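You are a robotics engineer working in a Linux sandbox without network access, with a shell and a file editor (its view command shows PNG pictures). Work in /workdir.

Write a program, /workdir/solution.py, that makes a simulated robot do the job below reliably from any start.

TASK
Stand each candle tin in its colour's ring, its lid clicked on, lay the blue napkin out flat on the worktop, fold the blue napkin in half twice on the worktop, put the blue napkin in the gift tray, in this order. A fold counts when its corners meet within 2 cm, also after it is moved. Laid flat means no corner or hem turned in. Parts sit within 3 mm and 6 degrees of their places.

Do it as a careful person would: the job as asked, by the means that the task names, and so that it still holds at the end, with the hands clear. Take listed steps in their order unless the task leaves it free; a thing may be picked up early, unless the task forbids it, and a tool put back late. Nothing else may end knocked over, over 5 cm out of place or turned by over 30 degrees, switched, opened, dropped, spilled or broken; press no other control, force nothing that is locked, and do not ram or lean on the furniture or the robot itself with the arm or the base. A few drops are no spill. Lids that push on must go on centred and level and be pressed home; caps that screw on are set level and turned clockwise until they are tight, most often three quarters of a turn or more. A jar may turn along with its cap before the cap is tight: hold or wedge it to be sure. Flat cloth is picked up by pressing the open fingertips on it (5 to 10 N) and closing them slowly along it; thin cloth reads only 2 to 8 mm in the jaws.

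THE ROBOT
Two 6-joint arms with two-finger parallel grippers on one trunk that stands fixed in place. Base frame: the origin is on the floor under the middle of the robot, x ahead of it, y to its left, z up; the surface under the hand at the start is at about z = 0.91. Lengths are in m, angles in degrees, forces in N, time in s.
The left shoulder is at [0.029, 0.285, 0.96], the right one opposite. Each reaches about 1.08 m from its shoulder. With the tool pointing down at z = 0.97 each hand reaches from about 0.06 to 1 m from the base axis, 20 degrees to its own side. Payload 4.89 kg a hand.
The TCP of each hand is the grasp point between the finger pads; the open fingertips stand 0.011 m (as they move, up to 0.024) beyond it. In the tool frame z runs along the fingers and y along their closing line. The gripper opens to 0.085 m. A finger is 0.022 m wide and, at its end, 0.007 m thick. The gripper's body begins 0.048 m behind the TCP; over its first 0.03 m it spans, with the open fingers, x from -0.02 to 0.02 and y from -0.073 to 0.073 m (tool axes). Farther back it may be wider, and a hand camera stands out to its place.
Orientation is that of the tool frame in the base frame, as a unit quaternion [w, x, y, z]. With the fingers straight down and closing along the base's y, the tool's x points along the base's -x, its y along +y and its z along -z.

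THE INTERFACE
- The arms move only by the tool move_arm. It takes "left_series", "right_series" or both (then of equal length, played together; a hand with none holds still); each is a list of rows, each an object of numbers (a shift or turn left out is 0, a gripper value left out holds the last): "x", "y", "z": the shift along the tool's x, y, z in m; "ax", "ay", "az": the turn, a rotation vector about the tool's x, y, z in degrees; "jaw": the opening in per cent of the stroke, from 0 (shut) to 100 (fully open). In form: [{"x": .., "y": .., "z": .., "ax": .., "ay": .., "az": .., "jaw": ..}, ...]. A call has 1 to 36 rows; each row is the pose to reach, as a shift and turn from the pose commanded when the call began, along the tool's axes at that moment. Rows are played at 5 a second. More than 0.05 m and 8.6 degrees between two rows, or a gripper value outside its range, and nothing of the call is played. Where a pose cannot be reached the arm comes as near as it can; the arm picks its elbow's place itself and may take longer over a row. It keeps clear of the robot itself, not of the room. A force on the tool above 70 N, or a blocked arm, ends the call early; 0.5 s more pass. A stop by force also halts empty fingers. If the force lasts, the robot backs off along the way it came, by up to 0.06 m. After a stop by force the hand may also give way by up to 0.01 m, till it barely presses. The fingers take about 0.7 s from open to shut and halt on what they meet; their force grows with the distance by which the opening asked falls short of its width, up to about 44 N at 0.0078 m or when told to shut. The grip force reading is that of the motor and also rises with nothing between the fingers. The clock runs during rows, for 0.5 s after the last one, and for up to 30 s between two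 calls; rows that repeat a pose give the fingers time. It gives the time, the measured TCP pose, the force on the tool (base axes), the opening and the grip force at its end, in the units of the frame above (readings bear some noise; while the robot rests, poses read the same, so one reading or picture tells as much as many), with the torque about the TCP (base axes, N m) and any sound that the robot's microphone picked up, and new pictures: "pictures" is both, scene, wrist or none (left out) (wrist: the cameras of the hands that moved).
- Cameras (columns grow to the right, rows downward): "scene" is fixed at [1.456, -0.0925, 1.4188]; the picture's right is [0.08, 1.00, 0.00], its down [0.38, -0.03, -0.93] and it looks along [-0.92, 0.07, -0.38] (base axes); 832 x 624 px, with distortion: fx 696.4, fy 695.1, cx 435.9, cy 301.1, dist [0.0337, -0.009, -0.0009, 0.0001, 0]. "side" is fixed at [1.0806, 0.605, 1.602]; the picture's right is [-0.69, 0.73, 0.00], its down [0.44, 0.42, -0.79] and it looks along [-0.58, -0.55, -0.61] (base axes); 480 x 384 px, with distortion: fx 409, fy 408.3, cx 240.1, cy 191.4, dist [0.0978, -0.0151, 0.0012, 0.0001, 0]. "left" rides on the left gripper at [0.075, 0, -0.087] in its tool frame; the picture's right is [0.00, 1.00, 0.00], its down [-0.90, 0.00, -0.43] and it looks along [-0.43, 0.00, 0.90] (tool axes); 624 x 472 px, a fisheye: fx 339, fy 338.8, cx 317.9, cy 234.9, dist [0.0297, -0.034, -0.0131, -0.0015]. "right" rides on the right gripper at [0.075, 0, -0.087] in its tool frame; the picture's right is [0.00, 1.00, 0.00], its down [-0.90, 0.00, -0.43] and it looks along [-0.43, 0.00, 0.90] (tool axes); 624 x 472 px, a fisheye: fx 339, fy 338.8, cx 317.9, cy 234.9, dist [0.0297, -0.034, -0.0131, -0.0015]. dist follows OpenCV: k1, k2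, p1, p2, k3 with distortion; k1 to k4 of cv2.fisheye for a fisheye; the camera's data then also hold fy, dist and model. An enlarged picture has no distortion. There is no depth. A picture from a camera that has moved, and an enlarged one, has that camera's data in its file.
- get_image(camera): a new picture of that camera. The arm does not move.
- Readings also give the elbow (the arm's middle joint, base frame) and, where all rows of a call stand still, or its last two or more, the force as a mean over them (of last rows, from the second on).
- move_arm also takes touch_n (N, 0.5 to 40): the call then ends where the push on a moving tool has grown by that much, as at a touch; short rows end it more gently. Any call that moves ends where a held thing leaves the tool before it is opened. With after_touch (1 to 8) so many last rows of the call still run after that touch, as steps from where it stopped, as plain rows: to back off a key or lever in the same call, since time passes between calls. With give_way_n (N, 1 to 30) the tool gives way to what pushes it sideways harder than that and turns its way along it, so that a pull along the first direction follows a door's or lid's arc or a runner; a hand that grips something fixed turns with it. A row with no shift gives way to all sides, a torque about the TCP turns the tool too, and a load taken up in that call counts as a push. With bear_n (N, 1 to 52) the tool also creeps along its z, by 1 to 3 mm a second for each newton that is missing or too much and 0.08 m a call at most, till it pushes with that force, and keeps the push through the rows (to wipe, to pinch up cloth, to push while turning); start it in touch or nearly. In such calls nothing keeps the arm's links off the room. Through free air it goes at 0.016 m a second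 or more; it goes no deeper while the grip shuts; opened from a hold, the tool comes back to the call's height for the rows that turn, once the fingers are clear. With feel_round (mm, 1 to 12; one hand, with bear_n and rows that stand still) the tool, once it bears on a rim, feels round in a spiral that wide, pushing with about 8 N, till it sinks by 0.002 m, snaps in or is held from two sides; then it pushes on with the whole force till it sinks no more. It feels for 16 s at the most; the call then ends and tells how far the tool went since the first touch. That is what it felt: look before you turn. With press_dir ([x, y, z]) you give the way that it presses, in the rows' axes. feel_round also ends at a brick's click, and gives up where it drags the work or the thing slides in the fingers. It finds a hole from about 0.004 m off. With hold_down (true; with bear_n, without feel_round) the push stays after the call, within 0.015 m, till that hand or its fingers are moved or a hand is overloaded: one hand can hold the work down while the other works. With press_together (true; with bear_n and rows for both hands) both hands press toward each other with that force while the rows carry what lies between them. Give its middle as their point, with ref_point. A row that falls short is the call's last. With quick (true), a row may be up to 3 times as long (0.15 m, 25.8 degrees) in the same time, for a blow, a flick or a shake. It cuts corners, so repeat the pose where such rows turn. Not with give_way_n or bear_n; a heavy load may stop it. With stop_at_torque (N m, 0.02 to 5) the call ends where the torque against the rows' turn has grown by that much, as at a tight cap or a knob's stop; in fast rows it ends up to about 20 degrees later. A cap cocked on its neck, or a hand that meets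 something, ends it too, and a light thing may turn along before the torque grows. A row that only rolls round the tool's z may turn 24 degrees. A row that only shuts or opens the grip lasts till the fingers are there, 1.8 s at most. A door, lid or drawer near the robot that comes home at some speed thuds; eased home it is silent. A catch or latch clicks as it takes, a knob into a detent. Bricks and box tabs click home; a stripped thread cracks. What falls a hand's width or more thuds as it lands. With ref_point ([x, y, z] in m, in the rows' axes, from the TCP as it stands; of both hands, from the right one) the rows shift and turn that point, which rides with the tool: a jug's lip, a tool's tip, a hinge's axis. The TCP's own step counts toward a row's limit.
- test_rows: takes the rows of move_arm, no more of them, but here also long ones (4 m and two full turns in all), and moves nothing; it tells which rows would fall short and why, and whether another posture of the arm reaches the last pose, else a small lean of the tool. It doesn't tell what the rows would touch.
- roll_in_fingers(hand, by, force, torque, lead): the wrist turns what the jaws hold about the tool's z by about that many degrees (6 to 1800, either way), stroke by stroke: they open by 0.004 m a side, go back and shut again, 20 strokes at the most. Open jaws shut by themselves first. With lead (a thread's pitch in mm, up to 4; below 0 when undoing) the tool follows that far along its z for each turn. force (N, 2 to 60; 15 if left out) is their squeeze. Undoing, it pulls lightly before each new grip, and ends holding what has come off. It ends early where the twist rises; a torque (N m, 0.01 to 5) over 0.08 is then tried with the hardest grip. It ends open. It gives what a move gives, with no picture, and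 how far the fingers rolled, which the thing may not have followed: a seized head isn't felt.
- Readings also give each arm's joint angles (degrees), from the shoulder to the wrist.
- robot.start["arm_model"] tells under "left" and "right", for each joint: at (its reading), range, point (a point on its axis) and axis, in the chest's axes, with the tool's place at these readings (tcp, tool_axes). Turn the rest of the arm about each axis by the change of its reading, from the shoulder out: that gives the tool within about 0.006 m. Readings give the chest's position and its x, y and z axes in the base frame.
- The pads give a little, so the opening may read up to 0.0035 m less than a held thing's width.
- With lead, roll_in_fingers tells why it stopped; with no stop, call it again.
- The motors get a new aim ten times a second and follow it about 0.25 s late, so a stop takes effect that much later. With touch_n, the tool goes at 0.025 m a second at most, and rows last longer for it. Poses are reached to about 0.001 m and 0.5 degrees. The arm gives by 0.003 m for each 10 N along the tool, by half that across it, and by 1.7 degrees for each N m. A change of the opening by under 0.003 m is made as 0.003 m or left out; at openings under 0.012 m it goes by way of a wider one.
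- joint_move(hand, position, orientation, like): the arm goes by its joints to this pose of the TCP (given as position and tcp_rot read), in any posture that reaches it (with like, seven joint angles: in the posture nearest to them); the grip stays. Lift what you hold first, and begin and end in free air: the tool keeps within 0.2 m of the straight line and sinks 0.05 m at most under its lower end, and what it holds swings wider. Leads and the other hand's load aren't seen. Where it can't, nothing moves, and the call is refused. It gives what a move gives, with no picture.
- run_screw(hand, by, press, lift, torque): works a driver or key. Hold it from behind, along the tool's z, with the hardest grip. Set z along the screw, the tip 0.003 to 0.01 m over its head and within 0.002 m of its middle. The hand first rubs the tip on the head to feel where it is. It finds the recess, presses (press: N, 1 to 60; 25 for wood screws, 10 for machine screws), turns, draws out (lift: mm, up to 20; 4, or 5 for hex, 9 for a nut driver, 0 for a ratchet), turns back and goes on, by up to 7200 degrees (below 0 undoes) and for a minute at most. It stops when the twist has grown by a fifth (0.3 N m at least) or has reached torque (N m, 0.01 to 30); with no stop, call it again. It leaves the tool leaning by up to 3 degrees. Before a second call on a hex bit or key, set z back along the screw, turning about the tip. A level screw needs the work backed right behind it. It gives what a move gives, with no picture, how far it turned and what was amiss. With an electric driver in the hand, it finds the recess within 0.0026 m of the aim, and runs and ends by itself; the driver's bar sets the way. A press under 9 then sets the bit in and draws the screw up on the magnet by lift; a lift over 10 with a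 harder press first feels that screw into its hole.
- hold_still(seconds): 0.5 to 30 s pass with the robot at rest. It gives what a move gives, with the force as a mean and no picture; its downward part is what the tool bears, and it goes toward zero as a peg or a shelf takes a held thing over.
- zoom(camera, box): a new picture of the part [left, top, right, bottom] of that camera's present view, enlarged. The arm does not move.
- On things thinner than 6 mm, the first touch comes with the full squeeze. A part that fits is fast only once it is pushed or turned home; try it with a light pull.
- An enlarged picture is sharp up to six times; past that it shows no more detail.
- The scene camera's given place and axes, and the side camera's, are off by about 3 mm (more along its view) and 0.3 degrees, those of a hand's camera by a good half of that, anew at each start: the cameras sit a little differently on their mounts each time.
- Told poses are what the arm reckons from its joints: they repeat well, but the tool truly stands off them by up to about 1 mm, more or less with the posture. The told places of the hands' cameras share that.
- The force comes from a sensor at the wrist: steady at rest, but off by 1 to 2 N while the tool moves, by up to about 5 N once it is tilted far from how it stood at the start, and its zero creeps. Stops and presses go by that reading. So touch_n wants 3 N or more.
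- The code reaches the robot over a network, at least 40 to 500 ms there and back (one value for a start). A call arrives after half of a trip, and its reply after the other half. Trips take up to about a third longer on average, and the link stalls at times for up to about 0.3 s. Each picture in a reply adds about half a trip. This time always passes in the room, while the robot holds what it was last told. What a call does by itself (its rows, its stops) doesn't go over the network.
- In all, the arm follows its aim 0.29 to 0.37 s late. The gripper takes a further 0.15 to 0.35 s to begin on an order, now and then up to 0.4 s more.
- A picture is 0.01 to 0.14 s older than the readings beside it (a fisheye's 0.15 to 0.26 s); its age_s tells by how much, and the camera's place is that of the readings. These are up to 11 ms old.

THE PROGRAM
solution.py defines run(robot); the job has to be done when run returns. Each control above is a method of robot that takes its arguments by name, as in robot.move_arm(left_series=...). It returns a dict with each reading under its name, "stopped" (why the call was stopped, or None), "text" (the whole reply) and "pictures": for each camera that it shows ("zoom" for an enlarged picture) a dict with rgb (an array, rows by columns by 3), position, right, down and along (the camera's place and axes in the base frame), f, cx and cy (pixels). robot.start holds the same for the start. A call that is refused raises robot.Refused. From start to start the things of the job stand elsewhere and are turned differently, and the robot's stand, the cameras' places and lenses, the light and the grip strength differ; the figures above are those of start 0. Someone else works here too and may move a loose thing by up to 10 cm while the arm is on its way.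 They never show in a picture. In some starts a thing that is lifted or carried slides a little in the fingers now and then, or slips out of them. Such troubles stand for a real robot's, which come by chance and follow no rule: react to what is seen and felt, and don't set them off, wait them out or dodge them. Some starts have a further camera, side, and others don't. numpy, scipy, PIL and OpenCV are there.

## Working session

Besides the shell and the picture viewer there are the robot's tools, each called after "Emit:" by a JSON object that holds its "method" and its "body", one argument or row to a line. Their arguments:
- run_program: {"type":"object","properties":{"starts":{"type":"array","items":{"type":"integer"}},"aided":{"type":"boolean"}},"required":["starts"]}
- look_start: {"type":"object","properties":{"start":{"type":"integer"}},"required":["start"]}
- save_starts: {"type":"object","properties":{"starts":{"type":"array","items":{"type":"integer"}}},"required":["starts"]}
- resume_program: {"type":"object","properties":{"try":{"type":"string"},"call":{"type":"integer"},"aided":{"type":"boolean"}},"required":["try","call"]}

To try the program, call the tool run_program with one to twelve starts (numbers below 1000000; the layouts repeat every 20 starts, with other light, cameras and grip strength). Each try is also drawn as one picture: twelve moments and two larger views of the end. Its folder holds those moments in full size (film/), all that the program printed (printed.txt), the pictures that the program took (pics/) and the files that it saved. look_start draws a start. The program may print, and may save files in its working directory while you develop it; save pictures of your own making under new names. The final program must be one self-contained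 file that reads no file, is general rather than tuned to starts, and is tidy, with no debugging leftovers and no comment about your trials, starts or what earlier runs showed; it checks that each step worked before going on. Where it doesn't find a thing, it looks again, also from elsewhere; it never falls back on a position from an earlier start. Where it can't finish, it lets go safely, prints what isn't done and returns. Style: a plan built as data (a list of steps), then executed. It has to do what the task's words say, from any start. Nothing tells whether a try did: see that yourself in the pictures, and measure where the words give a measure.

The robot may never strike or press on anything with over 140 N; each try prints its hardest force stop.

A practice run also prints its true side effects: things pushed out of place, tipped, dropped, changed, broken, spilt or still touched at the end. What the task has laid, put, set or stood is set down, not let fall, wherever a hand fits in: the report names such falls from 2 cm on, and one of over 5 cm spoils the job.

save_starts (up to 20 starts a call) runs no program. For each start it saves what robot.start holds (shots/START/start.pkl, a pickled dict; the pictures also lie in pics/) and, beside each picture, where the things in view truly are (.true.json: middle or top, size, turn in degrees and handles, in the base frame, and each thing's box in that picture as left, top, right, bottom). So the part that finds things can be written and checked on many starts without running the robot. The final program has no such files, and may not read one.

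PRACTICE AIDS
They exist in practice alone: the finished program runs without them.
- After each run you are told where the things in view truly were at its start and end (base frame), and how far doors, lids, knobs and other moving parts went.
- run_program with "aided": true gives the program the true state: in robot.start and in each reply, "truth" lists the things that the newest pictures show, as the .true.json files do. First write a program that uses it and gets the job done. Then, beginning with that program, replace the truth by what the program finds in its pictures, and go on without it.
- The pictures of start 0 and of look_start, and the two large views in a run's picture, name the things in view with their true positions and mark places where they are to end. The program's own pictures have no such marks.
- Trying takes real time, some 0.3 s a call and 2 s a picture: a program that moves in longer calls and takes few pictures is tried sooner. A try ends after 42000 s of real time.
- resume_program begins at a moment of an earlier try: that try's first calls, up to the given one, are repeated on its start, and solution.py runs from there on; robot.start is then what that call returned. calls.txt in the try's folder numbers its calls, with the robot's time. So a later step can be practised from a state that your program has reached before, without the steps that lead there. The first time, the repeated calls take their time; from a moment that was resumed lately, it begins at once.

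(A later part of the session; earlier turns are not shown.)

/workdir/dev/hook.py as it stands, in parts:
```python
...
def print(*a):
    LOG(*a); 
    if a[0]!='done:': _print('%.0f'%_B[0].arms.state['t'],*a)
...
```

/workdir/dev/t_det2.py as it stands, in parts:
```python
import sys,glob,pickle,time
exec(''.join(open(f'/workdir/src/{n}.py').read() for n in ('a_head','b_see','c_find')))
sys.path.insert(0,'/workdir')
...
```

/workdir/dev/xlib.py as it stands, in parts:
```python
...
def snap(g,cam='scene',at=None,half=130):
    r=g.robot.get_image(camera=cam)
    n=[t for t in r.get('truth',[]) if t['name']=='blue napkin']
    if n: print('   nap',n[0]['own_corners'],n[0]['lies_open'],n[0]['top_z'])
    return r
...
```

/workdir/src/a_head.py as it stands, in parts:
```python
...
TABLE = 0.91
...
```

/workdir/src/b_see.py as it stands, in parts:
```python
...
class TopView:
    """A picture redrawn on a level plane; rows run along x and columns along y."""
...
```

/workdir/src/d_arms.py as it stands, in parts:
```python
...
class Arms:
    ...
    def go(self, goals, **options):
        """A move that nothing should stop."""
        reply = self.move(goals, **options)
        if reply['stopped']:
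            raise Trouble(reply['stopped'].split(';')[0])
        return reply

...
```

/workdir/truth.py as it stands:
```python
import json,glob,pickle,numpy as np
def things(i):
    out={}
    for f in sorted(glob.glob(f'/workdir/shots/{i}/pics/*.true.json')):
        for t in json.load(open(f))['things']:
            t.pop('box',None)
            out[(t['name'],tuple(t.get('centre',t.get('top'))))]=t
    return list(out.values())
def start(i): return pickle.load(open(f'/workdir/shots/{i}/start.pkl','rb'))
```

Emit:
{"method": "run_program", "body": {
  "starts": [104,111,112,118,107,119],
  "aided": true
}}

```text
start 104: the program ran to its end; ended at 488 s after 262 calls; force stops 0; side effects: none; picture: runs/009_start104/film.png
truly, at the start (base frame, m): candle tin middle [0.617, -0.143, 0.927], turned 99.0 degrees; candle tin middle [0.681, -0.27, 0.927], turned -58.0 degrees; candle tin middle [0.87, -0.086, 0.927], turned -103.0 degrees; candle tin middle [0.775, -0.306, 0.927], turned -32.0 degrees; tin lid middle [0.637, -0.356, 0.916], turned -95.0 degrees; tin lid middle [0.647, -0.498, 0.916], turned 29.0 degrees; tin lid middle [0.734, -0.385, 0.916], turned -91.0 degrees; tin lid middle [0.735, -0.478, 0.916], turned 178.0 degrees; blue napkin middle [0.761, 0.002, 0.927], its own corners [[0.781, 0.041, 0.911], [0.82, -0.043, 0.911], [0.726, -0.092, 0.911], [0.669, 0.101, 0.911]], 29% lying open; worktop top [0.95, 0.12, 0.91], turned -90.0 degrees; gift tray top [0.705, 0.364, 0.914], turned -90.0 degrees; gift tray middle [0.705, 0.44, 0.922], turned -90.0 degrees
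truly, at the end (base frame, m): candle tin middle [0.754, 0.573, 0.932], turned 120.0 degrees; candle tin middle [0.754, 0.5, 0.932], turned -58.0 degrees; candle tin middle [0.659, 0.573, 0.932], turned -103.0 degrees; candle tin middle [0.66, 0.501, 0.932], turned -32.0 degrees; tin lid middle [0.754, 0.573, 0.945], turned -95.0 degrees; tin lid middle [0.754, 0.5, 0.945], turned 29.0 degrees; tin lid middle [0.659, 0.573, 0.945], turned -91.0 degrees; tin lid middle [0.66, 0.501, 0.945], turned 178.0 degrees; blue napkin middle [0.761, 0.004, 0.925], its own corners [[0.783, 0.04, 0.911], [0.82, -0.043, 0.911], [0.712, -0.095, 0.911], [0.67, 0.102, 0.911]], 29% lying open; worktop top [0.95, 0.12, 0.91], turned -90.0 degrees; gift tray top [0.706, 0.364, 0.914], turned -90.0 degrees; kitchen scale tare button middle [0.854, 0.68, 0.929], slid to -0.0 (shut 0.0, open 0.002); gift tray middle [0.706, 0.44, 0.922], turned -90.0 degrees; scallop shell middle [0.868, 0.488, 0.92], turned -86.0 degrees; cockle shell middle [0.86, 0.422, 0.921], turned -74.0 degrees; whelk shell middle [0.93, 0.491, 0.926], turned -51.0 degrees
truly, parts that move: kitchen scale tare button slides from 0 (shut) to 2 (open) mm: -0 at the start, -0 to -0 on the way, -0 at the end; top linen drawer unit drawer slides from 0 (shut) to 475 (open) mm: -0 at the start, -0 to -0 on the way, -0 at the end
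50 trouble with "the teal tin stood in its ring": the fingers did not close on it
133 trouble with "the orange tin stood in its ring": it is not where it was seen
255 trouble with "the lid clicked onto the teal tin": the fingers met something on the way down

start 111: the program ran to its end; ended at 473 s after 229 calls; force stops 0; side effects: none; picture: runs/009_start111/film.png
truly, at the start (base frame, m): candle tin middle [0.468, -0.319, 0.927], turned 105.0 degrees; candle tin middle [0.428, -0.458, 0.927], turned 81.0 degrees; candle tin middle [0.65, -0.268, 0.927], turned -97.0 degrees; candle tin middle [0.585, -0.436, 0.927], turned 41.0 degrees; tin lid middle [0.422, -0.549, 0.916], turned -92.0 degrees; tin lid middle [0.459, -0.627, 0.916], turned -83.0 degrees; tin lid middle [0.575, -0.546, 0.916], turned -88.0 degrees; tin lid middle [0.578, -0.624, 0.916], turned 165.0 degrees; blue napkin middle [0.518, -0.104, 0.927], its own corners [[0.544, -0.044, 0.911], [0.589, -0.129, 0.911], [0.486, -0.196, 0.911], [0.417, 0.0, 0.911]], 35% lying open; worktop top [0.75, -0.03, 0.91], turned -90.0 degrees; gift tray top [0.505, 0.214, 0.914], turned -90.0 degrees; scallop shell middle [0.676, 0.166, 0.919], turned -134.0 degrees; gift tray middle [0.505, 0.29, 0.922], turned -90.0 degrees; whelk shell middle [0.66, 0.222, 0.923], turned 64.0 degrees; whelk shell middle [0.735, 0.175, 0.926], turned 69.0 degrees; cockle shell middle [0.66, 0.272, 0.921], turned -74.0 degrees
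truly, at the end (base frame, m): candle tin middle [0.555, 0.423, 0.932], turned 105.0 degrees; candle tin middle [0.555, 0.352, 0.932], turned 79.0 degrees; candle tin middle [0.461, 0.424, 0.932], turned -100.0 degrees; candle tin middle [0.461, 0.352, 0.932], turned 40.0 degrees; tin lid middle [0.461, 0.424, 0.945], turned -81.0 degrees; tin lid middle [0.555, 0.352, 0.945], turned -79.0 degrees; tin lid middle [0.555, 0.423, 0.945], turned -37.0 degrees; tin lid middle [0.461, 0.352, 0.945], turned 169.0 degrees; blue napkin middle [0.518, -0.104, 0.927], its own corners [[0.544, -0.044, 0.911], [0.589, -0.129, 0.911], [0.486, -0.196, 0.911], [0.417, 0.0, 0.911]], 35% lying open; worktop top [0.75, -0.03, 0.91], turned -90.0 degrees; gift tray top [0.507, 0.215, 0.914], turned -90.0 degrees; kitchen scale tare button middle [0.654, 0.53, 0.929], slid to -0.0 (shut 0.0, open 0.002); gift tray middle [0.507, 0.291, 0.922], turned -90.0 degrees; scallop shell middle [0.668, 0.338, 0.92], turned -86.0 degrees; cockle shell middle [0.66, 0.272, 0.921], turned -74.0 degrees; whelk shell middle [0.73, 0.341, 0.926], turned -51.0 degrees
truly, parts that move: kitchen scale tare button slides from 0 (shut) to 2 (open) mm: -0 at the start, -0 to -0 on the way, -0 at the end; top linen drawer unit drawer slides from 0 (shut) to 475 (open) mm: -0 at the start, -0 to -0 on the way, -0 at the end

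start 112: the program ran to its end; ended at 464 s after 238 calls; force stops 0; side effects: none; picture: runs/009_start112/film.png
truly, at the start (base frame, m): candle tin middle [0.573, -0.284, 0.927], turned -104.0 degrees; candle tin middle [0.565, -0.378, 0.927], turned 134.0 degrees; candle tin middle [0.541, -0.488, 0.927], turned -23.0 degrees; candle tin middle [0.653, -0.337, 0.927], turned 3.0 degrees; tin lid middle [0.621, -0.485, 0.916], turned -97.0 degrees; tin lid middle [0.59, -0.574, 0.916], turned -89.0 degrees; tin lid middle [0.725, -0.436, 0.916], turned -168.0 degrees; tin lid middle [0.687, -0.585, 0.916], turned -119.0 degrees; blue napkin middle [0.707, -0.094, 0.929], its own corners [[0.732, -0.063, 0.911], [0.777, -0.111, 0.911], [0.655, -0.191, 0.911], [0.609, -0.011, 0.911]], 29% lying open; worktop top [0.9, 0.02, 0.91], turned -90.0 degrees; gift tray top [0.655, 0.264, 0.914], turned -90.0 degrees; gift tray middle [0.655, 0.34, 0.922], turned -90.0 degrees
truly, at the end (base frame, m): candle tin middle [0.704, 0.472, 0.932], turned -103.0 degrees; candle tin middle [0.704, 0.401, 0.932], turned 134.0 degrees; candle tin middle [0.611, 0.473, 0.932], turned -23.0 degrees; candle tin middle [0.611, 0.401, 0.932], turned 3.0 degrees; tin lid middle [0.611, 0.473, 0.945], turned -97.0 degrees; tin lid middle [0.611, 0.401, 0.945], turned -82.0 degrees; tin lid middle [0.704, 0.472, 0.945], turned -169.0 degrees; tin lid middle [0.704, 0.401, 0.945], turned -123.0 degrees; blue napkin middle [0.707, -0.094, 0.929], its own corners [[0.732, -0.063, 0.911], [0.777, -0.111, 0.911], [0.655, -0.191, 0.911], [0.609, -0.011, 0.911]], 29% lying open; worktop top [0.9, 0.02, 0.91], turned -90.0 degrees; gift tray top [0.656, 0.264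, 0.914], turned -90.0 degrees; kitchen scale tare button middle [0.804, 0.58, 0.929], slid to -0.0 (shut 0.0, open 0.002); gift tray middle [0.657, 0.34, 0.922], turned -90.0 degrees; scallop shell middle [0.818, 0.388, 0.92], turned -86.0 degrees; cockle shell middle [0.81, 0.322, 0.921], turned -74.0 degrees; whelk shell middle [0.88, 0.391, 0.926], turned -51.0 degrees
truly, parts that move: kitchen scale tare button slides from 0 (shut) to 2 (open) mm: -0 at the start, -0 to -0 on the way, -0 at the end; top linen drawer unit drawer slides from 0 (shut) to 475 (open) mm: -0 at the start, -0 to -0 on the way, -0 at the end; second linen drawer unit drawer slides from 0 (shut) to 475 (open) mm: 0 at the start, 0 to 0 on the way, 0 at the end

start 118: the program ran to its end; ended at 448 s after 219 calls; force stops 0; side effects: none; picture: runs/009_start118/film.png
truly, at the start (base frame, m): candle tin middle [0.478, -0.135, 0.927], turned 152.0 degrees; candle tin middle [0.493, -0.224, 0.927], turned -65.0 degrees; candle tin middle [0.59, -0.089, 0.927], turned 176.0 degrees; candle tin middle [0.637, -0.246, 0.927], turned -158.0 degrees; tin lid middle [0.475, -0.359, 0.916], turned 3.0 degrees; tin lid middle [0.497, -0.45, 0.916], turned -20.0 degrees; tin lid middle [0.579, -0.353, 0.916], turned -89.0 degrees; tin lid middle [0.618, -0.438, 0.916], turned 161.0 degrees; blue napkin middle [0.61, 0.111, 0.928], its own corners [[0.612, 0.16, 0.92], [0.683, 0.104, 0.911], [0.598, -0.003, 0.911], [0.475, 0.168, 0.911]], 32% lying open; worktop top [0.8, 0.17, 0.91], turned -90.0 degrees; gift tray top [0.555, 0.414, 0.914], turned -90.0 degrees; tea towel middle [0.79, -0.275, 0.913], its own corners [[0.676, -0.442, 0.911], [0.681, -0.44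, 0.913], [0.68, -0.434, 0.914], [0.68, -0.429, 0.916]], 27% lying open; top linen drawer unit drawer middle [0.642, -0.205, 0.776], slid to -0.0 (shut 0.0, open 0.475); scallop shell middle [0.726, 0.366, 0.919], turned -134.0 degrees; whelk shell middle [0.711, 0.422, 0.923], turned 64.0 degrees; gift tray middle [0.555, 0.49, 0.922], turned -90.0 degrees
truly, at the end (base frame, m): candle tin middle [0.604, 0.624, 0.932], turned 152.0 degrees; candle tin middle [0.603, 0.551, 0.932], turned -64.0 degrees; candle tin middle [0.51, 0.623, 0.932], turned 175.0 degrees; candle tin middle [0.51, 0.552, 0.932], turned -158.0 degrees; tin lid middle [0.51, 0.623, 0.945], turned 4.0 degrees; tin lid middle [0.603, 0.551, 0.945], turned -20.0 degrees; tin lid middle [0.604, 0.624, 0.945], turned -86.0 degrees; tin lid middle [0.51, 0.552, 0.945], turned -170.0 degrees; blue napkin middle [0.61, 0.111, 0.928], its own corners [[0.612, 0.16, 0.92], [0.683, 0.104, 0.911], [0.598, -0.003, 0.911], [0.475, 0.168, 0.911]], 32% lying open; worktop top [0.8, 0.17, 0.91], turned -90.0 degrees; gift tray top [0.556, 0.414, 0.914], turned -90.0 degrees; kitchen scale tare button middle [0.704, 0.73, 0.929], slid to -0.0 (shut 0.0, open 0.002); gift tray middle [0.556, 0.49, 0.922], turned -90.0 degrees; scallop shell middle [0.718, 0.538, 0.92], turned -86.0 degrees; cockle shell middle [0.71, 0.472, 0.921], turned -74.0 degrees; whelk shell middle [0.78, 0.541, 0.926], turned -51.0 degrees
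truly, parts that move: top linen drawer unit drawer slides from 0 (shut) to 475 (open) mm: -0 at the start, -0 to -0 on the way, -0 at the end; kitchen scale tare button slides from 0 (shut) to 2 (open) mm: -0 at the start, -0 to -0 on the way, -0 at the end; second linen drawer unit drawer slides from 0 (shut) to 475 (open) mm: 0 at the start, 0 to 0 on the way, 0 at the end
317 trouble with "the lid clicked onto the purple tin": stopped in row 9 (right hand): the held thing left the tool

start 107: the program ran to its end; ended at 478 s after 237 calls; force stops 0; side effects: none; picture: runs/009_start107/film.png
truly, at the start (base frame, m): candle tin middle [0.502, -0.166, 0.927], turned 44.0 degrees; candle tin middle [0.541, -0.283, 0.927], turned 179.0 degrees; candle tin middle [0.683, -0.153, 0.927], turned -151.0 degrees; candle tin middle [0.665, -0.25, 0.927], turned -171.0 degrees; tin lid middle [0.535, -0.359, 0.916], turned -86.0 degrees; tin lid middle [0.51, -0.497, 0.916], turned -85.0 degrees; tin lid middle [0.68, -0.368, 0.916], turned -55.0 degrees; tin lid middle [0.588, -0.487, 0.916], turned -79.0 degrees; blue napkin middle [0.624, 0.022, 0.924], its own corners [[0.65, 0.06, 0.911], [0.703, -0.018, 0.911], [0.595, -0.08, 0.911], [0.525, 0.096, 0.911]], 33% lying open; worktop top [0.85, 0.12, 0.91], turned -90.0 degrees; gift tray top [0.605, 0.364, 0.914], turned -90.0 degrees; gift tray middle [0.605, 0.44, 0.922], turned -90.0 degrees; scallop shell middle [0.776, 0.316, 0.919], turned -134.0 degrees; whelk shell middle [0.761, 0.372, 0.923], turned 64.0 degrees; whelk shell middle [0.835, 0.325, 0.926], turned 69.0 degrees; cockle shell middle [0.76, 0.422, 0.921], turned -74.0 degrees
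truly, at the end (base frame, m): candle tin middle [0.653, 0.574, 0.932], turned 34.0 degrees; candle tin middle [0.654, 0.502, 0.932], turned -130.0 degrees; candle tin middle [0.559, 0.573, 0.932], turned -149.0 degrees; candle tin middle [0.56, 0.501, 0.932], turned -169.0 degrees; tin lid middle [0.653, 0.574, 0.945], turned -86.0 degrees; tin lid middle [0.654, 0.502, 0.945], turned -85.0 degrees; tin lid middle [0.559, 0.573, 0.945], turned -55.0 degrees; tin lid middle [0.56, 0.501, 0.945], turned -79.0 degrees; blue napkin middle [0.624, 0.022, 0.924], its own corners [[0.65, 0.06, 0.911], [0.703, -0.018, 0.911], [0.595, -0.08, 0.911], [0.525, 0.096, 0.911]], 33% lying open; worktop top [0.85, 0.12, 0.91], turned -90.0 degrees; gift tray top [0.606, 0.364, 0.914], turned -90.0 degrees; kitchen scale tare button middle [0.754, 0.68, 0.929], slid to -0.0 (shut 0.0, open 0.002); gift tray middle [0.606, 0.44, 0.922], turned -90.0 degrees; scallop shell middle [0.768, 0.488, 0.92], turned -86.0 degrees; cockle shell middle [0.76, 0.422, 0.921], turned -74.0 degrees; whelk shell middle [0.83, 0.491, 0.926], turned -51.0 degrees
truly, parts that move: kitchen scale tare button slides from 0 (shut) to 2 (open) mm: -0 at the start, -0 to -0 on the way, -0 at the end; top linen drawer unit drawer slides from 0 (shut) to 475 (open) mm: -0 at the start, -0 to -0 on the way, -0 at the end; second linen drawer unit drawer slides from 0 (shut) to 475 (open) mm: 0 at the start, 0 to 0 on the way, 0 at the end
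55 trouble with "the teal tin stood in its ring": stopped in row 5 (left hand): the held thing left the tool

start 119: the program ran to its end; ended at 446 s after 246 calls; force stops 0; side effects: none; picture: runs/009_start119/film.png
truly, at the start (base frame, m): candle tin middle [0.569, -0.309, 0.927], turned -178.0 degrees; candle tin middle [0.541, -0.434, 0.927], turned -96.0 degrees; candle tin middle [0.724, -0.304, 0.927], turned -64.0 degrees; candle tin middle [0.717, -0.416, 0.927], turned 18.0 degrees; tin lid middle [0.568, -0.537, 0.916], turned 83.0 degrees; tin lid middle [0.583, -0.625, 0.916], turned -85.0 degrees; tin lid middle [0.673, -0.508, 0.916], turned -71.0 degrees; tin lid middle [0.709, -0.614, 0.916], turned 73.0 degrees; blue napkin middle [0.697, -0.095, 0.927], its own corners [[0.728, -0.058, 0.911], [0.755, -0.146, 0.911], [0.646, -0.198, 0.911], [0.58, -0.008, 0.911]], 30% lying open; worktop top [0.9, -0.03, 0.91], turned -90.0 degrees; gift tray top [0.655, 0.214, 0.914], turned -90.0 degrees
truly, at the end (base frame, m): candle tin middle [0.705, 0.423, 0.932], turned -178.0 degrees; candle tin middle [0.704, 0.351, 0.932], turned -96.0 degrees; candle tin middle [0.61, 0.423, 0.932], turned -57.0 degrees; candle tin middle [0.609, 0.351, 0.932], turned 13.0 degrees; tin lid middle [0.61, 0.423, 0.945], turned 103.0 degrees; tin lid middle [0.704, 0.351, 0.945], turned -80.0 degrees; tin lid middle [0.705, 0.423, 0.946], turned -71.0 degrees; tin lid middle [0.609, 0.351, 0.945], turned 100.0 degrees; blue napkin middle [0.697, -0.095, 0.927], its own corners [[0.728, -0.058, 0.911], [0.755, -0.146, 0.911], [0.644, -0.199, 0.911], [0.58, -0.008, 0.911]], 30% lying open; worktop top [0.9, -0.03, 0.91], turned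 -90.0 degrees; gift tray top [0.656, 0.214, 0.914], turned -90.0 degrees; kitchen scale tare button middle [0.804, 0.53, 0.929], slid to -0.0 (shut 0.0, open 0.002); gift tray middle [0.656, 0.29, 0.922], turned -90.0 degrees; scallop shell middle [0.818, 0.338, 0.92], turned -86.0 degrees; cockle shell middle [0.81, 0.272, 0.921], turned -74.0 degrees; whelk shell middle [0.88, 0.341, 0.926], turned -51.0 degrees
truly, parts that move: kitchen scale tare button slides from 0 (shut) to 2 (open) mm: -0 at the start, -0 to -0 on the way, -0 at the end; top linen drawer unit drawer slides from 0 (shut) to 475 (open) mm: -0 at the start, -0 to -0 on the way, -0 at the end
92 trouble with "the orange tin stood in its ring": the fingers did not close on it
346 trouble with "the lid clicked onto the purple tin": stopped in row 14 (right hand): the held thing left the tool
```

```bash
cd /workdir
grep -v 'fit q\|discs q' runs/009_start111/log.txt | cut -c1-230 | head -60; for s in 104 107 112 118 119; do echo == $s; grep -c felt runs/009_start$s/log.txt; grep -i 'click\|snap\|thud\|SHORT\|^[0-9]* cal' runs/009_start$s/log.txt | cut -c1-200; done
```

```text
28 done: the gift tray found
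44 done: the right camera calibrated
71 touch [ 0.0007 -0.0003 -0.    ] -0.1 [ 1.000e-04 -7.000e-04  1.000e-03  1.621e-01  4.282e-01 -1.613e-01]
76 stands [-0.0001 -0.0006  0.001 ]
76 done: the teal tin stood in its ring
118 touch [ 0.     -0.0004 -0.0007] 8.0 [-0.      0.0001  0.0042 -0.0812 -0.0104 -0.0169]
122 stands [0.0005 0.0005 0.0009]
122 done: the orange tin stood in its ring
137   SHORT right [0.676 0.141 0.962 0.    0.    0.   ] [ 0.001  0.     0.004 -0.115  0.229  0.229] [-0.9  0.1  5.1]
166 touch [-0.0008 -0.0002  0.0005] 7.7 [-1.000e-04  1.000e-04  2.200e-03  2.436e-01 -1.293e-01  3.027e-01]
171 stands [-0.0006  0.0004  0.0009]
171 done: the purple tin stood in its ring
212 touch [-0.0006  0.0002  0.0003] 7.6 [0.0008 0.0006 0.0011 0.2436 0.3608 0.0705]
217 stands [0.0005 0.0016 0.0012]
217 done: the pink tin stood in its ring
233   SHORT right [0.676 0.141 0.947 0.    0.    0.   ] [-0.002  0.001  0.005  0.229 -0.     0.115] [-2.8  0.1 10.5]
259 touch [-0.0006  0.0003 -0.0004] 6.0 [ 2.000e-04  6.000e-04  2.900e-03  3.246e-01  1.120e-01 -1.922e-01]
261 lid15 [ 0.5527  0.4216  0.9624 90.3246  6.3246 -0.3064]
264   SHORT left [ 0.553  0.422  0.958 90.325  6.325 -0.306] [-0.    -0.     0.005  0.     0.     0.   ] [ 0.3 -0.3  0.7]
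265   SHORT left [ 0.553  0.422  1.03  90.325  6.325 -0.306] [-0.001  0.001 -0.006  0.    -0.244  0.405] [0.1 0.2 0.4]
266 lid on [0.0003 0.0011 0.0022]
271 press 10 0.9515 [-0.4  0.3 11.3]
273   TEXT ['left'] {'bear_n': 25} heard: snap
273 press 25 0.9502 [-2.9 -0.2 24.1]
275 press 40 0.9499 [-3.5  0.1 39.9]
276 press 52 0.9496 [-5.8  0.  51.7]
278   SHORT left [ 5.5500e-01  4.2400e-01  1.0300e+00  9.0324e+01  8.4000e-02 -8.9100e-01] [-0.001 -0.    -0.007 -0.243 -0.164  0.324] [ 0.3  0.  -0.1]
279 lid end [0.001  0.0006 0.0006]
279 done: the lid clicked onto the teal tin
324 touch [-0.     -0.0005  0.0002] 6.2 [ 0.001  -0.0008  0.0024 -0.1623  0.3274  0.3064]
326   TEXT ['left'] {'bear_n': 15} heard: snap
326 lid15 [ 0.4595  0.4214  0.9617 89.6754  6.3241  0.1442]
328   SHORT left [ 0.46   0.422  0.958 89.675  6.324  0.144] [-0.    -0.001  0.004  0.162  0.162  0.171] [-1.4 -0.1  0.5]
329   SHORT left [ 0.46   0.422  1.03  89.838  6.486  0.315] [-0.001  0.001 -0.005  0.    -0.    -0.162] [-0.3  0.2  0.2]
331 lid on [ 0.0005 -0.0001  0.0009]
336 press 10 0.9503 [-1.6 -0.6 11.1]
337 press 25 0.95 [-4.6 -1.  24.2]
339 press 40 0.9499 [-7.5 -1.6 38.8]
341 press 52 0.9498 [-9.7 -2.  51.4]
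343   SHORT left [ 4.61e-01  4.23e-01  1.03e+00  9.00e+01  8.10e-02 -2.43e-01] [-0.001 -0.    -0.004  0.    -0.081  0.243] [ 0.3 -1.3 -0.5]
344 lid end [0.0011 0.     0.0008]
344 done: the lid clicked onto the orange tin
388 touch [-0.0007 -0.0005 -0.0005] 6.2 [-0.     -0.0004  0.0026  0.      0.3214  0.    ]
390 lid15 [ 0.4589  0.3501  0.962  90.      6.4855 -0.3243]
393   SHORT left [ 0.459  0.351  0.958 90.     6.485 -0.324] [-0.    -0.001  0.005  0.     0.162  0.   ] [-0.4 -0.6  0.3]
394   SHORT left [ 0.459  0.35   1.03  90.     6.647 -0.324] [-0.001  0.    -0.005  0.    -0.243  0.405] [ 0.5 -0.1  0.8]
396 lid on [0.0003 0.0006 0.0021]
400 press 10 0.9516 [-2.3 -0.1  9.8]
402   TEXT ['left'] {'bear_n': 25} heard: snap
402 press 25 0.95 [-6.2  0.1 21.9]
404 press 40 0.9497 [-4.8 -1.  38.7]
406 press 52 0.9496 [-7.4 -0.9 51.4]
408   SHORT left [ 4.62e-01  3.52e-01  1.03e+00  9.00e+01  8.10e-02 -7.29e-01] [-0.002 -0.    -0.006  0.162 -0.     0.811] [0.2 0.  0.3]
409 lid end [0.0017 0.0007 0.0007]
409 done: the lid clicked onto the purple tin
452 touch [-0.0004  0.0003 -0.0008] -0.2 [-0.0004 -0.0003  0.0027  0.      0.1533 -0.    ]
454 lid15 [ 0.5539  0.3522  0.9631 90.      0.     -0.1621]
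456   SHORT left [ 0.554  0.352  0.959 90.     0.    -0.162] [-0.    -0.     0.005  0.081 -0.     0.162] [-0.1 -0.3  0.9]
458   SHORT left [ 0.554  0.352  1.03  90.081  0.     0.   ] [-0.     0.001 -0.005  0.     0.    -0.162] [1.1 0.7 0. ]
459 lid on [-0.0001 -0.0002  0.002 ]
== 104
0
101   SHORT right [ 0.868 -0.086  1.03   0.     0.     0.   ] [-0.007 -0.005  0.001  0.    -0.    -0.115] [ 0.  -0.8 -0.3]
103   SHORT right [ 0.871 -0.085  0.968  0.     0.     0.   ] [-0.006 -0.004  0.056  0.     0.115 -0.344] [ 0.5 -0.8  0. ]
111   SHORT right [0.622 0.186 0.961 0.    0.    0.   ] [ 0.248 -0.272  0.043  0.     0.    -0.229] [ 0.   0.2 -0.7]
255 trouble with "the lid clicked onto the teal tin": the fingers met something on the way down
302   TEXT ['left'] {'bear_n': 15} heard: snap
306   SHORT left [ 0.752  0.572  1.03  89.595  0.485 -0.164] [ 0.     0.    -0.007  0.     0.     0.   ] [-0.4  0.3 -0.2]
317   SHORT left [ 0.754  0.573  1.03  90.081  0.244 -0.891] [-1.000e-03 -1.000e-03 -1.200e-02  8.100e-02 -8.200e-02  1.215e+00] [-0.4  0.3  0. ]
318 done: the lid clicked onto the teal tin
362   SHORT left [ 0.66   0.574  1.03  90.081  0.162  0.   ] [-0.     0.    -0.005  0.081  0.486  0.163] [ 0.3 -0.1  0.3]
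368   TEXT ['left'] {'bear_n': 25} heard: snap
372   SHORT left [ 0.662  0.573  1.03  89.676  0.403 -0.73 ] [-0.001 -0.    -0.009  0.    -0.322  0.811] [-0.1  0.2  0.1]
374 done: the lid clicked onto the orange tin
418   SHORT left [ 0.66   0.502  1.03  90.162  0.    -0.162] [-0.    -0.    -0.006  0.     0.     0.   ] [-0.1  0.4 -0.3]
425   TEXT ['left'] {'bear_n': 25} heard: snap
430   SHORT left [ 0.661  0.502  1.03  89.838  0.404 -0.73 ] [-0.001 -0.    -0.009  0.081 -0.323  0.487] [0.4 0.1 0. ]
431 done: the lid clicked onto the purple tin
472   TEXT ['left'] {'bear_n': 15} heard: snap
474   SHORT left [ 7.5400e-01  5.0100e-01  9.5700e-01  8.9838e+01  4.8600e-01 -1.0000e-03] [-0.    -0.     0.004  0.081  0.081  0.081] [0.3 0.3 0.7]
475   SHORT left [7.5300e-01 5.0100e-01 1.0300e+00 8.9919e+01 5.6700e-01 8.1000e-02] [-0.     0.    -0.007  0.     0.     0.   ] [ 0.1  0.5 -0.3]
486   SHORT left [ 0.755  0.499  1.03  90.324  0.164 -0.81 ] [-0.001  0.001 -0.012  0.    -0.246  0.891] [-0.2  0.1 -0.5]
488 done: the lid clicked onto the pink tin
488 cal {'left': array([-0.00166641,  0.00045814,  0.00207117]), 'right': array([-0.00013309,  0.00015424, -0.00207676])} edge 0.5619999999999999 tray [0.70526576 0.5374264 ] 0.0 real 1339
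== 107
0
273   SHORT left [6.5200e-01 5.7400e-01 1.0300e+00 9.0405e+01 3.2400e-01 1.0000e-03] [-0.    -0.    -0.006  0.     0.     0.   ] [-0.4 -0.2  0.1]
280   TEXT ['left'] {'bear_n': 25} heard: snap
285   SHORT left [ 0.654  0.575  1.03  89.838  0.485 -0.649] [-0.001 -0.    -0.009  0.    -0.323  0.487] [ 0.  -0.4  0.7]
287 done: the lid clicked onto the teal tin
335   SHORT left [ 0.557  0.573  1.03  90.324 -0.     0.162] [-0.    -0.    -0.005  0.     0.     0.   ] [ 0.  -0.2  0.2]
342   TEXT ['left'] {'bear_n': 25} heard: snap
348   SHORT left [ 0.558  0.573  1.03  90.162  0.407 -1.053] [ 0.    -0.    -0.007  0.    -0.569  1.053] [ 0.  -0.3 -0.2]
349 done: the lid clicked onto the orange tin
399   SHORT left [ 0.558  0.502  1.03  90.    -0.486  0.   ] [-0.001 -0.    -0.006  0.     0.     0.   ] [-0.3  0.3  0.4]
407   TEXT ['left'] {'bear_n': 25} heard: snap
412   SHORT left [ 0.559  0.501  1.03  89.919  0.323 -0.81 ] [-0.001 -0.    -0.007 -0.081 -0.081  0.567] [ 0.  -0.5  0.4]
413 done: the lid clicked onto the purple tin
462   SHORT left [ 0.653  0.503  1.03  89.838 -0.    -0.162] [-0.     0.    -0.006  0.     0.     0.   ] [0.2 0.1 0.2]
470   TEXT ['left'] {'bear_n': 25} heard: snap
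476   SHORT left [ 0.654  0.502  1.03  90.     0.486 -0.486] [-0.001  0.    -0.008  0.    -0.486  0.81 ] [-0.1 -0.6 -0.1]
477 done: the lid clicked onto the pink tin
477 cal {'left': array([-0.00045561,  0.00057818, -0.00438662]), 'right': array([-0.00168995, -0.00145519, -0.00039172])} edge 0.462 tray [0.6041557  0.53861153] 0.0 real 1294
== 112
0
267   SHORT left [ 0.702  0.471  0.956 89.838  0.162 -0.324] [-0.    -0.     0.005  0.     0.     0.   ] [ 0.1  0.4 -0.1]
268   SHORT left [ 0.702  0.471  1.03  89.838  0.162 -0.324] [-0.001  0.001 -0.007  0.    -0.081  0.081] [ 0.  -0.1 -1. ]
276   TEXT ['left'] {'bear_n': 25} heard: snap
281   SHORT left [ 7.0400e-01  4.7100e-01  1.0300e+00  8.9838e+01  8.0000e-02 -7.2900e-01] [-0.001  0.    -0.01   0.    -0.161  0.649] [ 0.2  0.1 -1.2]
282 done: the lid clicked onto the teal tin
325   TEXT ['left'] {'bear_n': 15} heard: snap
327   SHORT left [ 0.609  0.472  0.958 90.     0.405 -0.243] [-0.    -0.     0.004  0.    -0.162  0.162] [ 0.4 -0.2  0.1]
328   SHORT left [ 6.09e-01  4.72e-01  1.03e+00  9.00e+01  2.43e-01 -8.10e-02] [ 0.    -0.    -0.006  0.     0.162 -0.162] [-0.5 -0.4 -1. ]
341   SHORT left [ 0.611  0.472  1.03  90.     0.243 -0.567] [-0.001  0.001 -0.008  0.081 -0.324  0.486] [-0.3 -0.3 -0.7]
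342 done: the lid clicked onto the orange tin
385   TEXT ['left'] {'bear_n': 15} heard: snap
387   SHORT left [ 0.61   0.4    0.958 90.     0.486 -0.162] [-0.    -0.     0.004  0.     0.     0.   ] [-0.1 -0.1 -0.2]
388   SHORT left [ 0.61   0.4    1.03  90.     0.486 -0.162] [-0.     0.    -0.006  0.    -0.162  0.324] [-0.2 -0.6 -0.9]
400   SHORT left [ 0.612  0.4    1.03  90.     0.162 -0.648] [-0.001  0.    -0.008  0.    -0.243  0.567] [ 0.3 -0.1 -0.5]
401 done: the lid clicked onto the purple tin
449   SHORT left [ 0.705  0.4    0.958 90.    -0.324  0.   ] [-0.    -0.     0.004  0.     0.     0.   ] [-0.2 -0.6 -0.7]
450   SHORT left [ 0.704  0.4    1.03  90.    -0.324  0.   ] [-0.    -0.    -0.007  0.    -0.081  0.081] [-0.1 -0.3 -1.1]
458   TEXT ['left'] {'bear_n': 25} heard: snap
462   SHORT left [ 0.706  0.399  1.03  90.162  0.325 -0.486] [-0.002  0.001 -0.01   0.    -0.325  0.486] [-0.3  0.4 -0.7]
464 done: the lid clicked onto the pink tin
464 cal {'left': array([ 0.0034976 ,  0.00027955, -0.00423497]), 'right': array([-3.18341258e-03,  7.79459793e-05,  1.67412919e-03])} edge 0.5099999999999999 tray [0.65536868 0.43705606] 0.0 real 1175
== 118
0
224   TEXT ['left'] {'bear_n': 15} heard: snap
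227   SHORT left [ 6.0300e-01  6.2300e-01  9.5800e-01  8.9676e+01  6.4800e-01 -2.0000e-03] [-0.    -0.     0.004  0.    -0.162  0.   ] [0.6 0.6 0.1]
228   SHORT left [ 6.0200e-01  6.2300e-01  1.0300e+00  8.9676e+01  4.8600e-01 -1.0000e-03] [-0.    -0.    -0.007  0.     0.     0.   ] [ 0.1  0.1 -0.1]
241   SHORT left [ 0.604  0.623  1.03  90.162  0.325 -0.648] [-0.001 -0.001 -0.009  0.    -0.244  0.729] [ 0.9 -0.3 -0.4]
243 done: the lid clicked onto the teal tin
298   TEXT ['left'] {'bear_n': 25} heard: snap
303   SHORT left [ 0.511  0.623  1.03  90.     0.405 -0.567] [-0.001 -0.    -0.007  0.    -0.486  0.648] [ 0.2  0.2 -0.2]
304 done: the lid clicked onto the orange tin
317 trouble with "the lid clicked onto the purple tin": stopped in row 9 (right hand): the held thing left the tool
369   SHORT left [ 0.51   0.551  1.03  90.     0.162  0.   ] [-0.    -0.    -0.005  0.    -0.081 -0.081] [-0.1  0.   0.1]
377   TEXT ['left'] {'bear_n': 25} heard: snap
381   SHORT left [ 0.511  0.552  1.03  89.838  0.324 -0.325] [-0.001 -0.001 -0.007  0.    -0.161  0.486] [ 0.5  0.3 -0.2]
383 done: the lid clicked onto the purple tin
433   SHORT left [ 0.604  0.55   1.03  89.838  0.     0.   ] [-0.001 -0.    -0.006  0.     0.486 -0.001] [ 0.4 -0.1  0.5]
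441   TEXT ['left'] {'bear_n': 25} heard: snap
446   SHORT left [ 0.606  0.551  1.03  89.838  0.161 -0.811] [-0.001 -0.    -0.007  0.    -0.404  0.73 ] [ 0.2 -0.3  0.3]
448 done: the lid clicked onto the pink tin
448 cal {'left': array([-0.00095804,  0.00067517,  0.00157837]), 'right': array([-0.00411616, -0.00035146,  0.00293917])} edge 0.411 tray [0.55565677 0.58747032] 0.0 real 1109
== 119
0
263   TEXT ['left'] {} heard: snap
263   SHORT left [ 0.702  0.424  0.959 90.    -0.162 -0.162] [-0.    -0.     0.004  0.     0.081 -0.081] [-0.1 -0.4  0.4]
264   SHORT left [ 7.02e-01  4.24e-01  1.03e+00  9.00e+01 -8.10e-02 -2.43e-01] [-0.     0.    -0.006  0.     0.     0.   ] [-0.2  0.   0.5]
276   SHORT left [ 0.705  0.423  1.03  90.     0.324 -0.81 ] [-1.000e-03 -0.000e+00 -1.000e-02 -8.100e-02 -2.430e-01  1.053e+00] [-0.2 -0.4  0.4]
277 done: the lid clicked onto the teal tin
320   SHORT left [ 6.0800e-01  4.2300e-01  1.0300e+00  9.0405e+01 -4.8600e-01 -2.0000e-03] [-0.001 -0.    -0.005  0.     0.001 -0.162] [-0.2 -0.1  0.6]
327   TEXT ['left'] {'bear_n': 25} heard: snap
331   SHORT left [ 6.1000e-01  4.2200e-01  1.0300e+00  8.9838e+01  8.0000e-02 -5.6700e-01] [-0.002  0.    -0.008  0.    -0.08   0.567] [-0.6 -0.4  0.3]
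332 done: the lid clicked onto the orange tin
346 trouble with "the lid clicked onto the purple tin": stopped in row 14 (right hand): the held thing left the tool
377   SHORT left [ 6.0800e-01  3.5000e-01  1.0300e+00  8.9838e+01 -1.3780e+00  8.3000e-02] [-0.    -0.    -0.006  0.     0.     0.   ] [-0.1 -0.5  0.5]
384   TEXT ['left'] {'bear_n': 25} heard: snap
389   SHORT left [ 6.0900e-01  3.5000e-01  1.0300e+00  8.9838e+01  8.0000e-02 -4.0500e-01] [-0.001 -0.    -0.007  0.    -0.161  0.649] [-0.3 -0.3  0. ]
390 done: the lid clicked onto the purple tin
434   SHORT left [ 0.704  0.352  1.03  89.838 -0.243 -0.243] [-0.    -0.    -0.006  0.     0.     0.   ] [-0.1 -0.2  0.2]
441   TEXT ['left'] {'bear_n': 25} heard: snap
445   SHORT left [ 0.706  0.35   1.03  90.162  0.244 -0.405] [-0.002  0.    -0.009 -0.081 -0.163  0.648] [-0.9 -0.1 -0.3]
446 done: the lid clicked onto the pink tin
446 cal {'left': array([-0.00247462, -0.00114726, -0.0008587 ]), 'right': array([-0.00165686,  0.00031628,  0.00098623])} edge 0.5099999999999999 tray [0.65549487 0.38836127] 0.0 real 1103
```

```bash
cd /workdir
cat > dev/t_mask.py <<'EOF'
import sys,glob,pickle,time
exec(''.join(open(f'/workdir/src/{n}.py').read() for n in ('a_head','b_see','c_find')))
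fs=sorted(glob.glob('runs/00[67]_*/top*_flat.pkl'))+sorted(glob.glob('runs/005_*/top*_start.pkl'))
ims=[]
for f in fs:
    r=pickle.load(open(f,'rb')); N=[t for t in r['truth'] if t['name']=='blue napkin'][0]; pic=r['pictures']['left']
    v=TopView(pic,N['centre'][:2],0.18,TABLE+.002); im=np.ascontiguousarray(v.rgb[::-1,::-1,::-1].astype(np.uint8))
    im=cv2.resize(im,(290,290),interpolation=cv2.INTER_AREA); cv2.putText(im,f[5:16]+' %.2f'%N['lies_open'],(3,14),0,.45,(0,0,255),1); ims.append(im)
while len(ims)%5: ims.append(ims[0]*0)
cv2.imwrite('v/t.jpg',np.vstack([np.hstack(ims[r:r+5]) for r in range(0,len(ims),5)]))
EOF
python3 dev/t_mask.py; python3 - <<'EOF'
import sys; sys.path.insert(0,'/workdir')
from truth import *
for i in range(20):
    th=things(i); T=[t for t in th if t['name']=='gift tray' and 'top' in t]
    if not T: print(i,'?'); continue
    T=np.array(T[0]['top'][:2])+[0,.076]
    print(i,T.round(3),round(max(t['centre'][1] for t in th if t['name'] in('candle tin','tin lid'))-T[1],2),end=' | ')
EOF
```

```text
0 [0.605 0.44 ] -0.56 | 1 [0.655 0.44 ] -0.52 | 2 [0.555 0.34 ] -0.57 | 3 [0.655 0.49 ] -0.64 | 4 [0.705 0.44 ] -0.52 | 5 [0.705 0.34 ] -0.57 | 6 [0.705 0.39 ] -0.54 | 7 [0.605 0.44 ] -0.59 | 8 [0.705 0.39 ] -0.57 | 9 [0.605 0.39 ] -0.61 | 10 [0.555 0.44 ] -0.56 | 11 [0.505 0.29 ] -0.56 | 12 [0.655 0.34 ] -0.62 | 13 [0.605 0.34 ] -0.56 | 14 [0.605 0.29 ] -0.56 | 15 [0.655 0.34 ] -0.59 | 16 [0.605 0.49 ] -0.56 | 17 [0.555 0.39 ] -0.57 | 18 [0.555 0.49 ] -0.58 | 19 [0.655 0.29 ] -0.59 | 
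```

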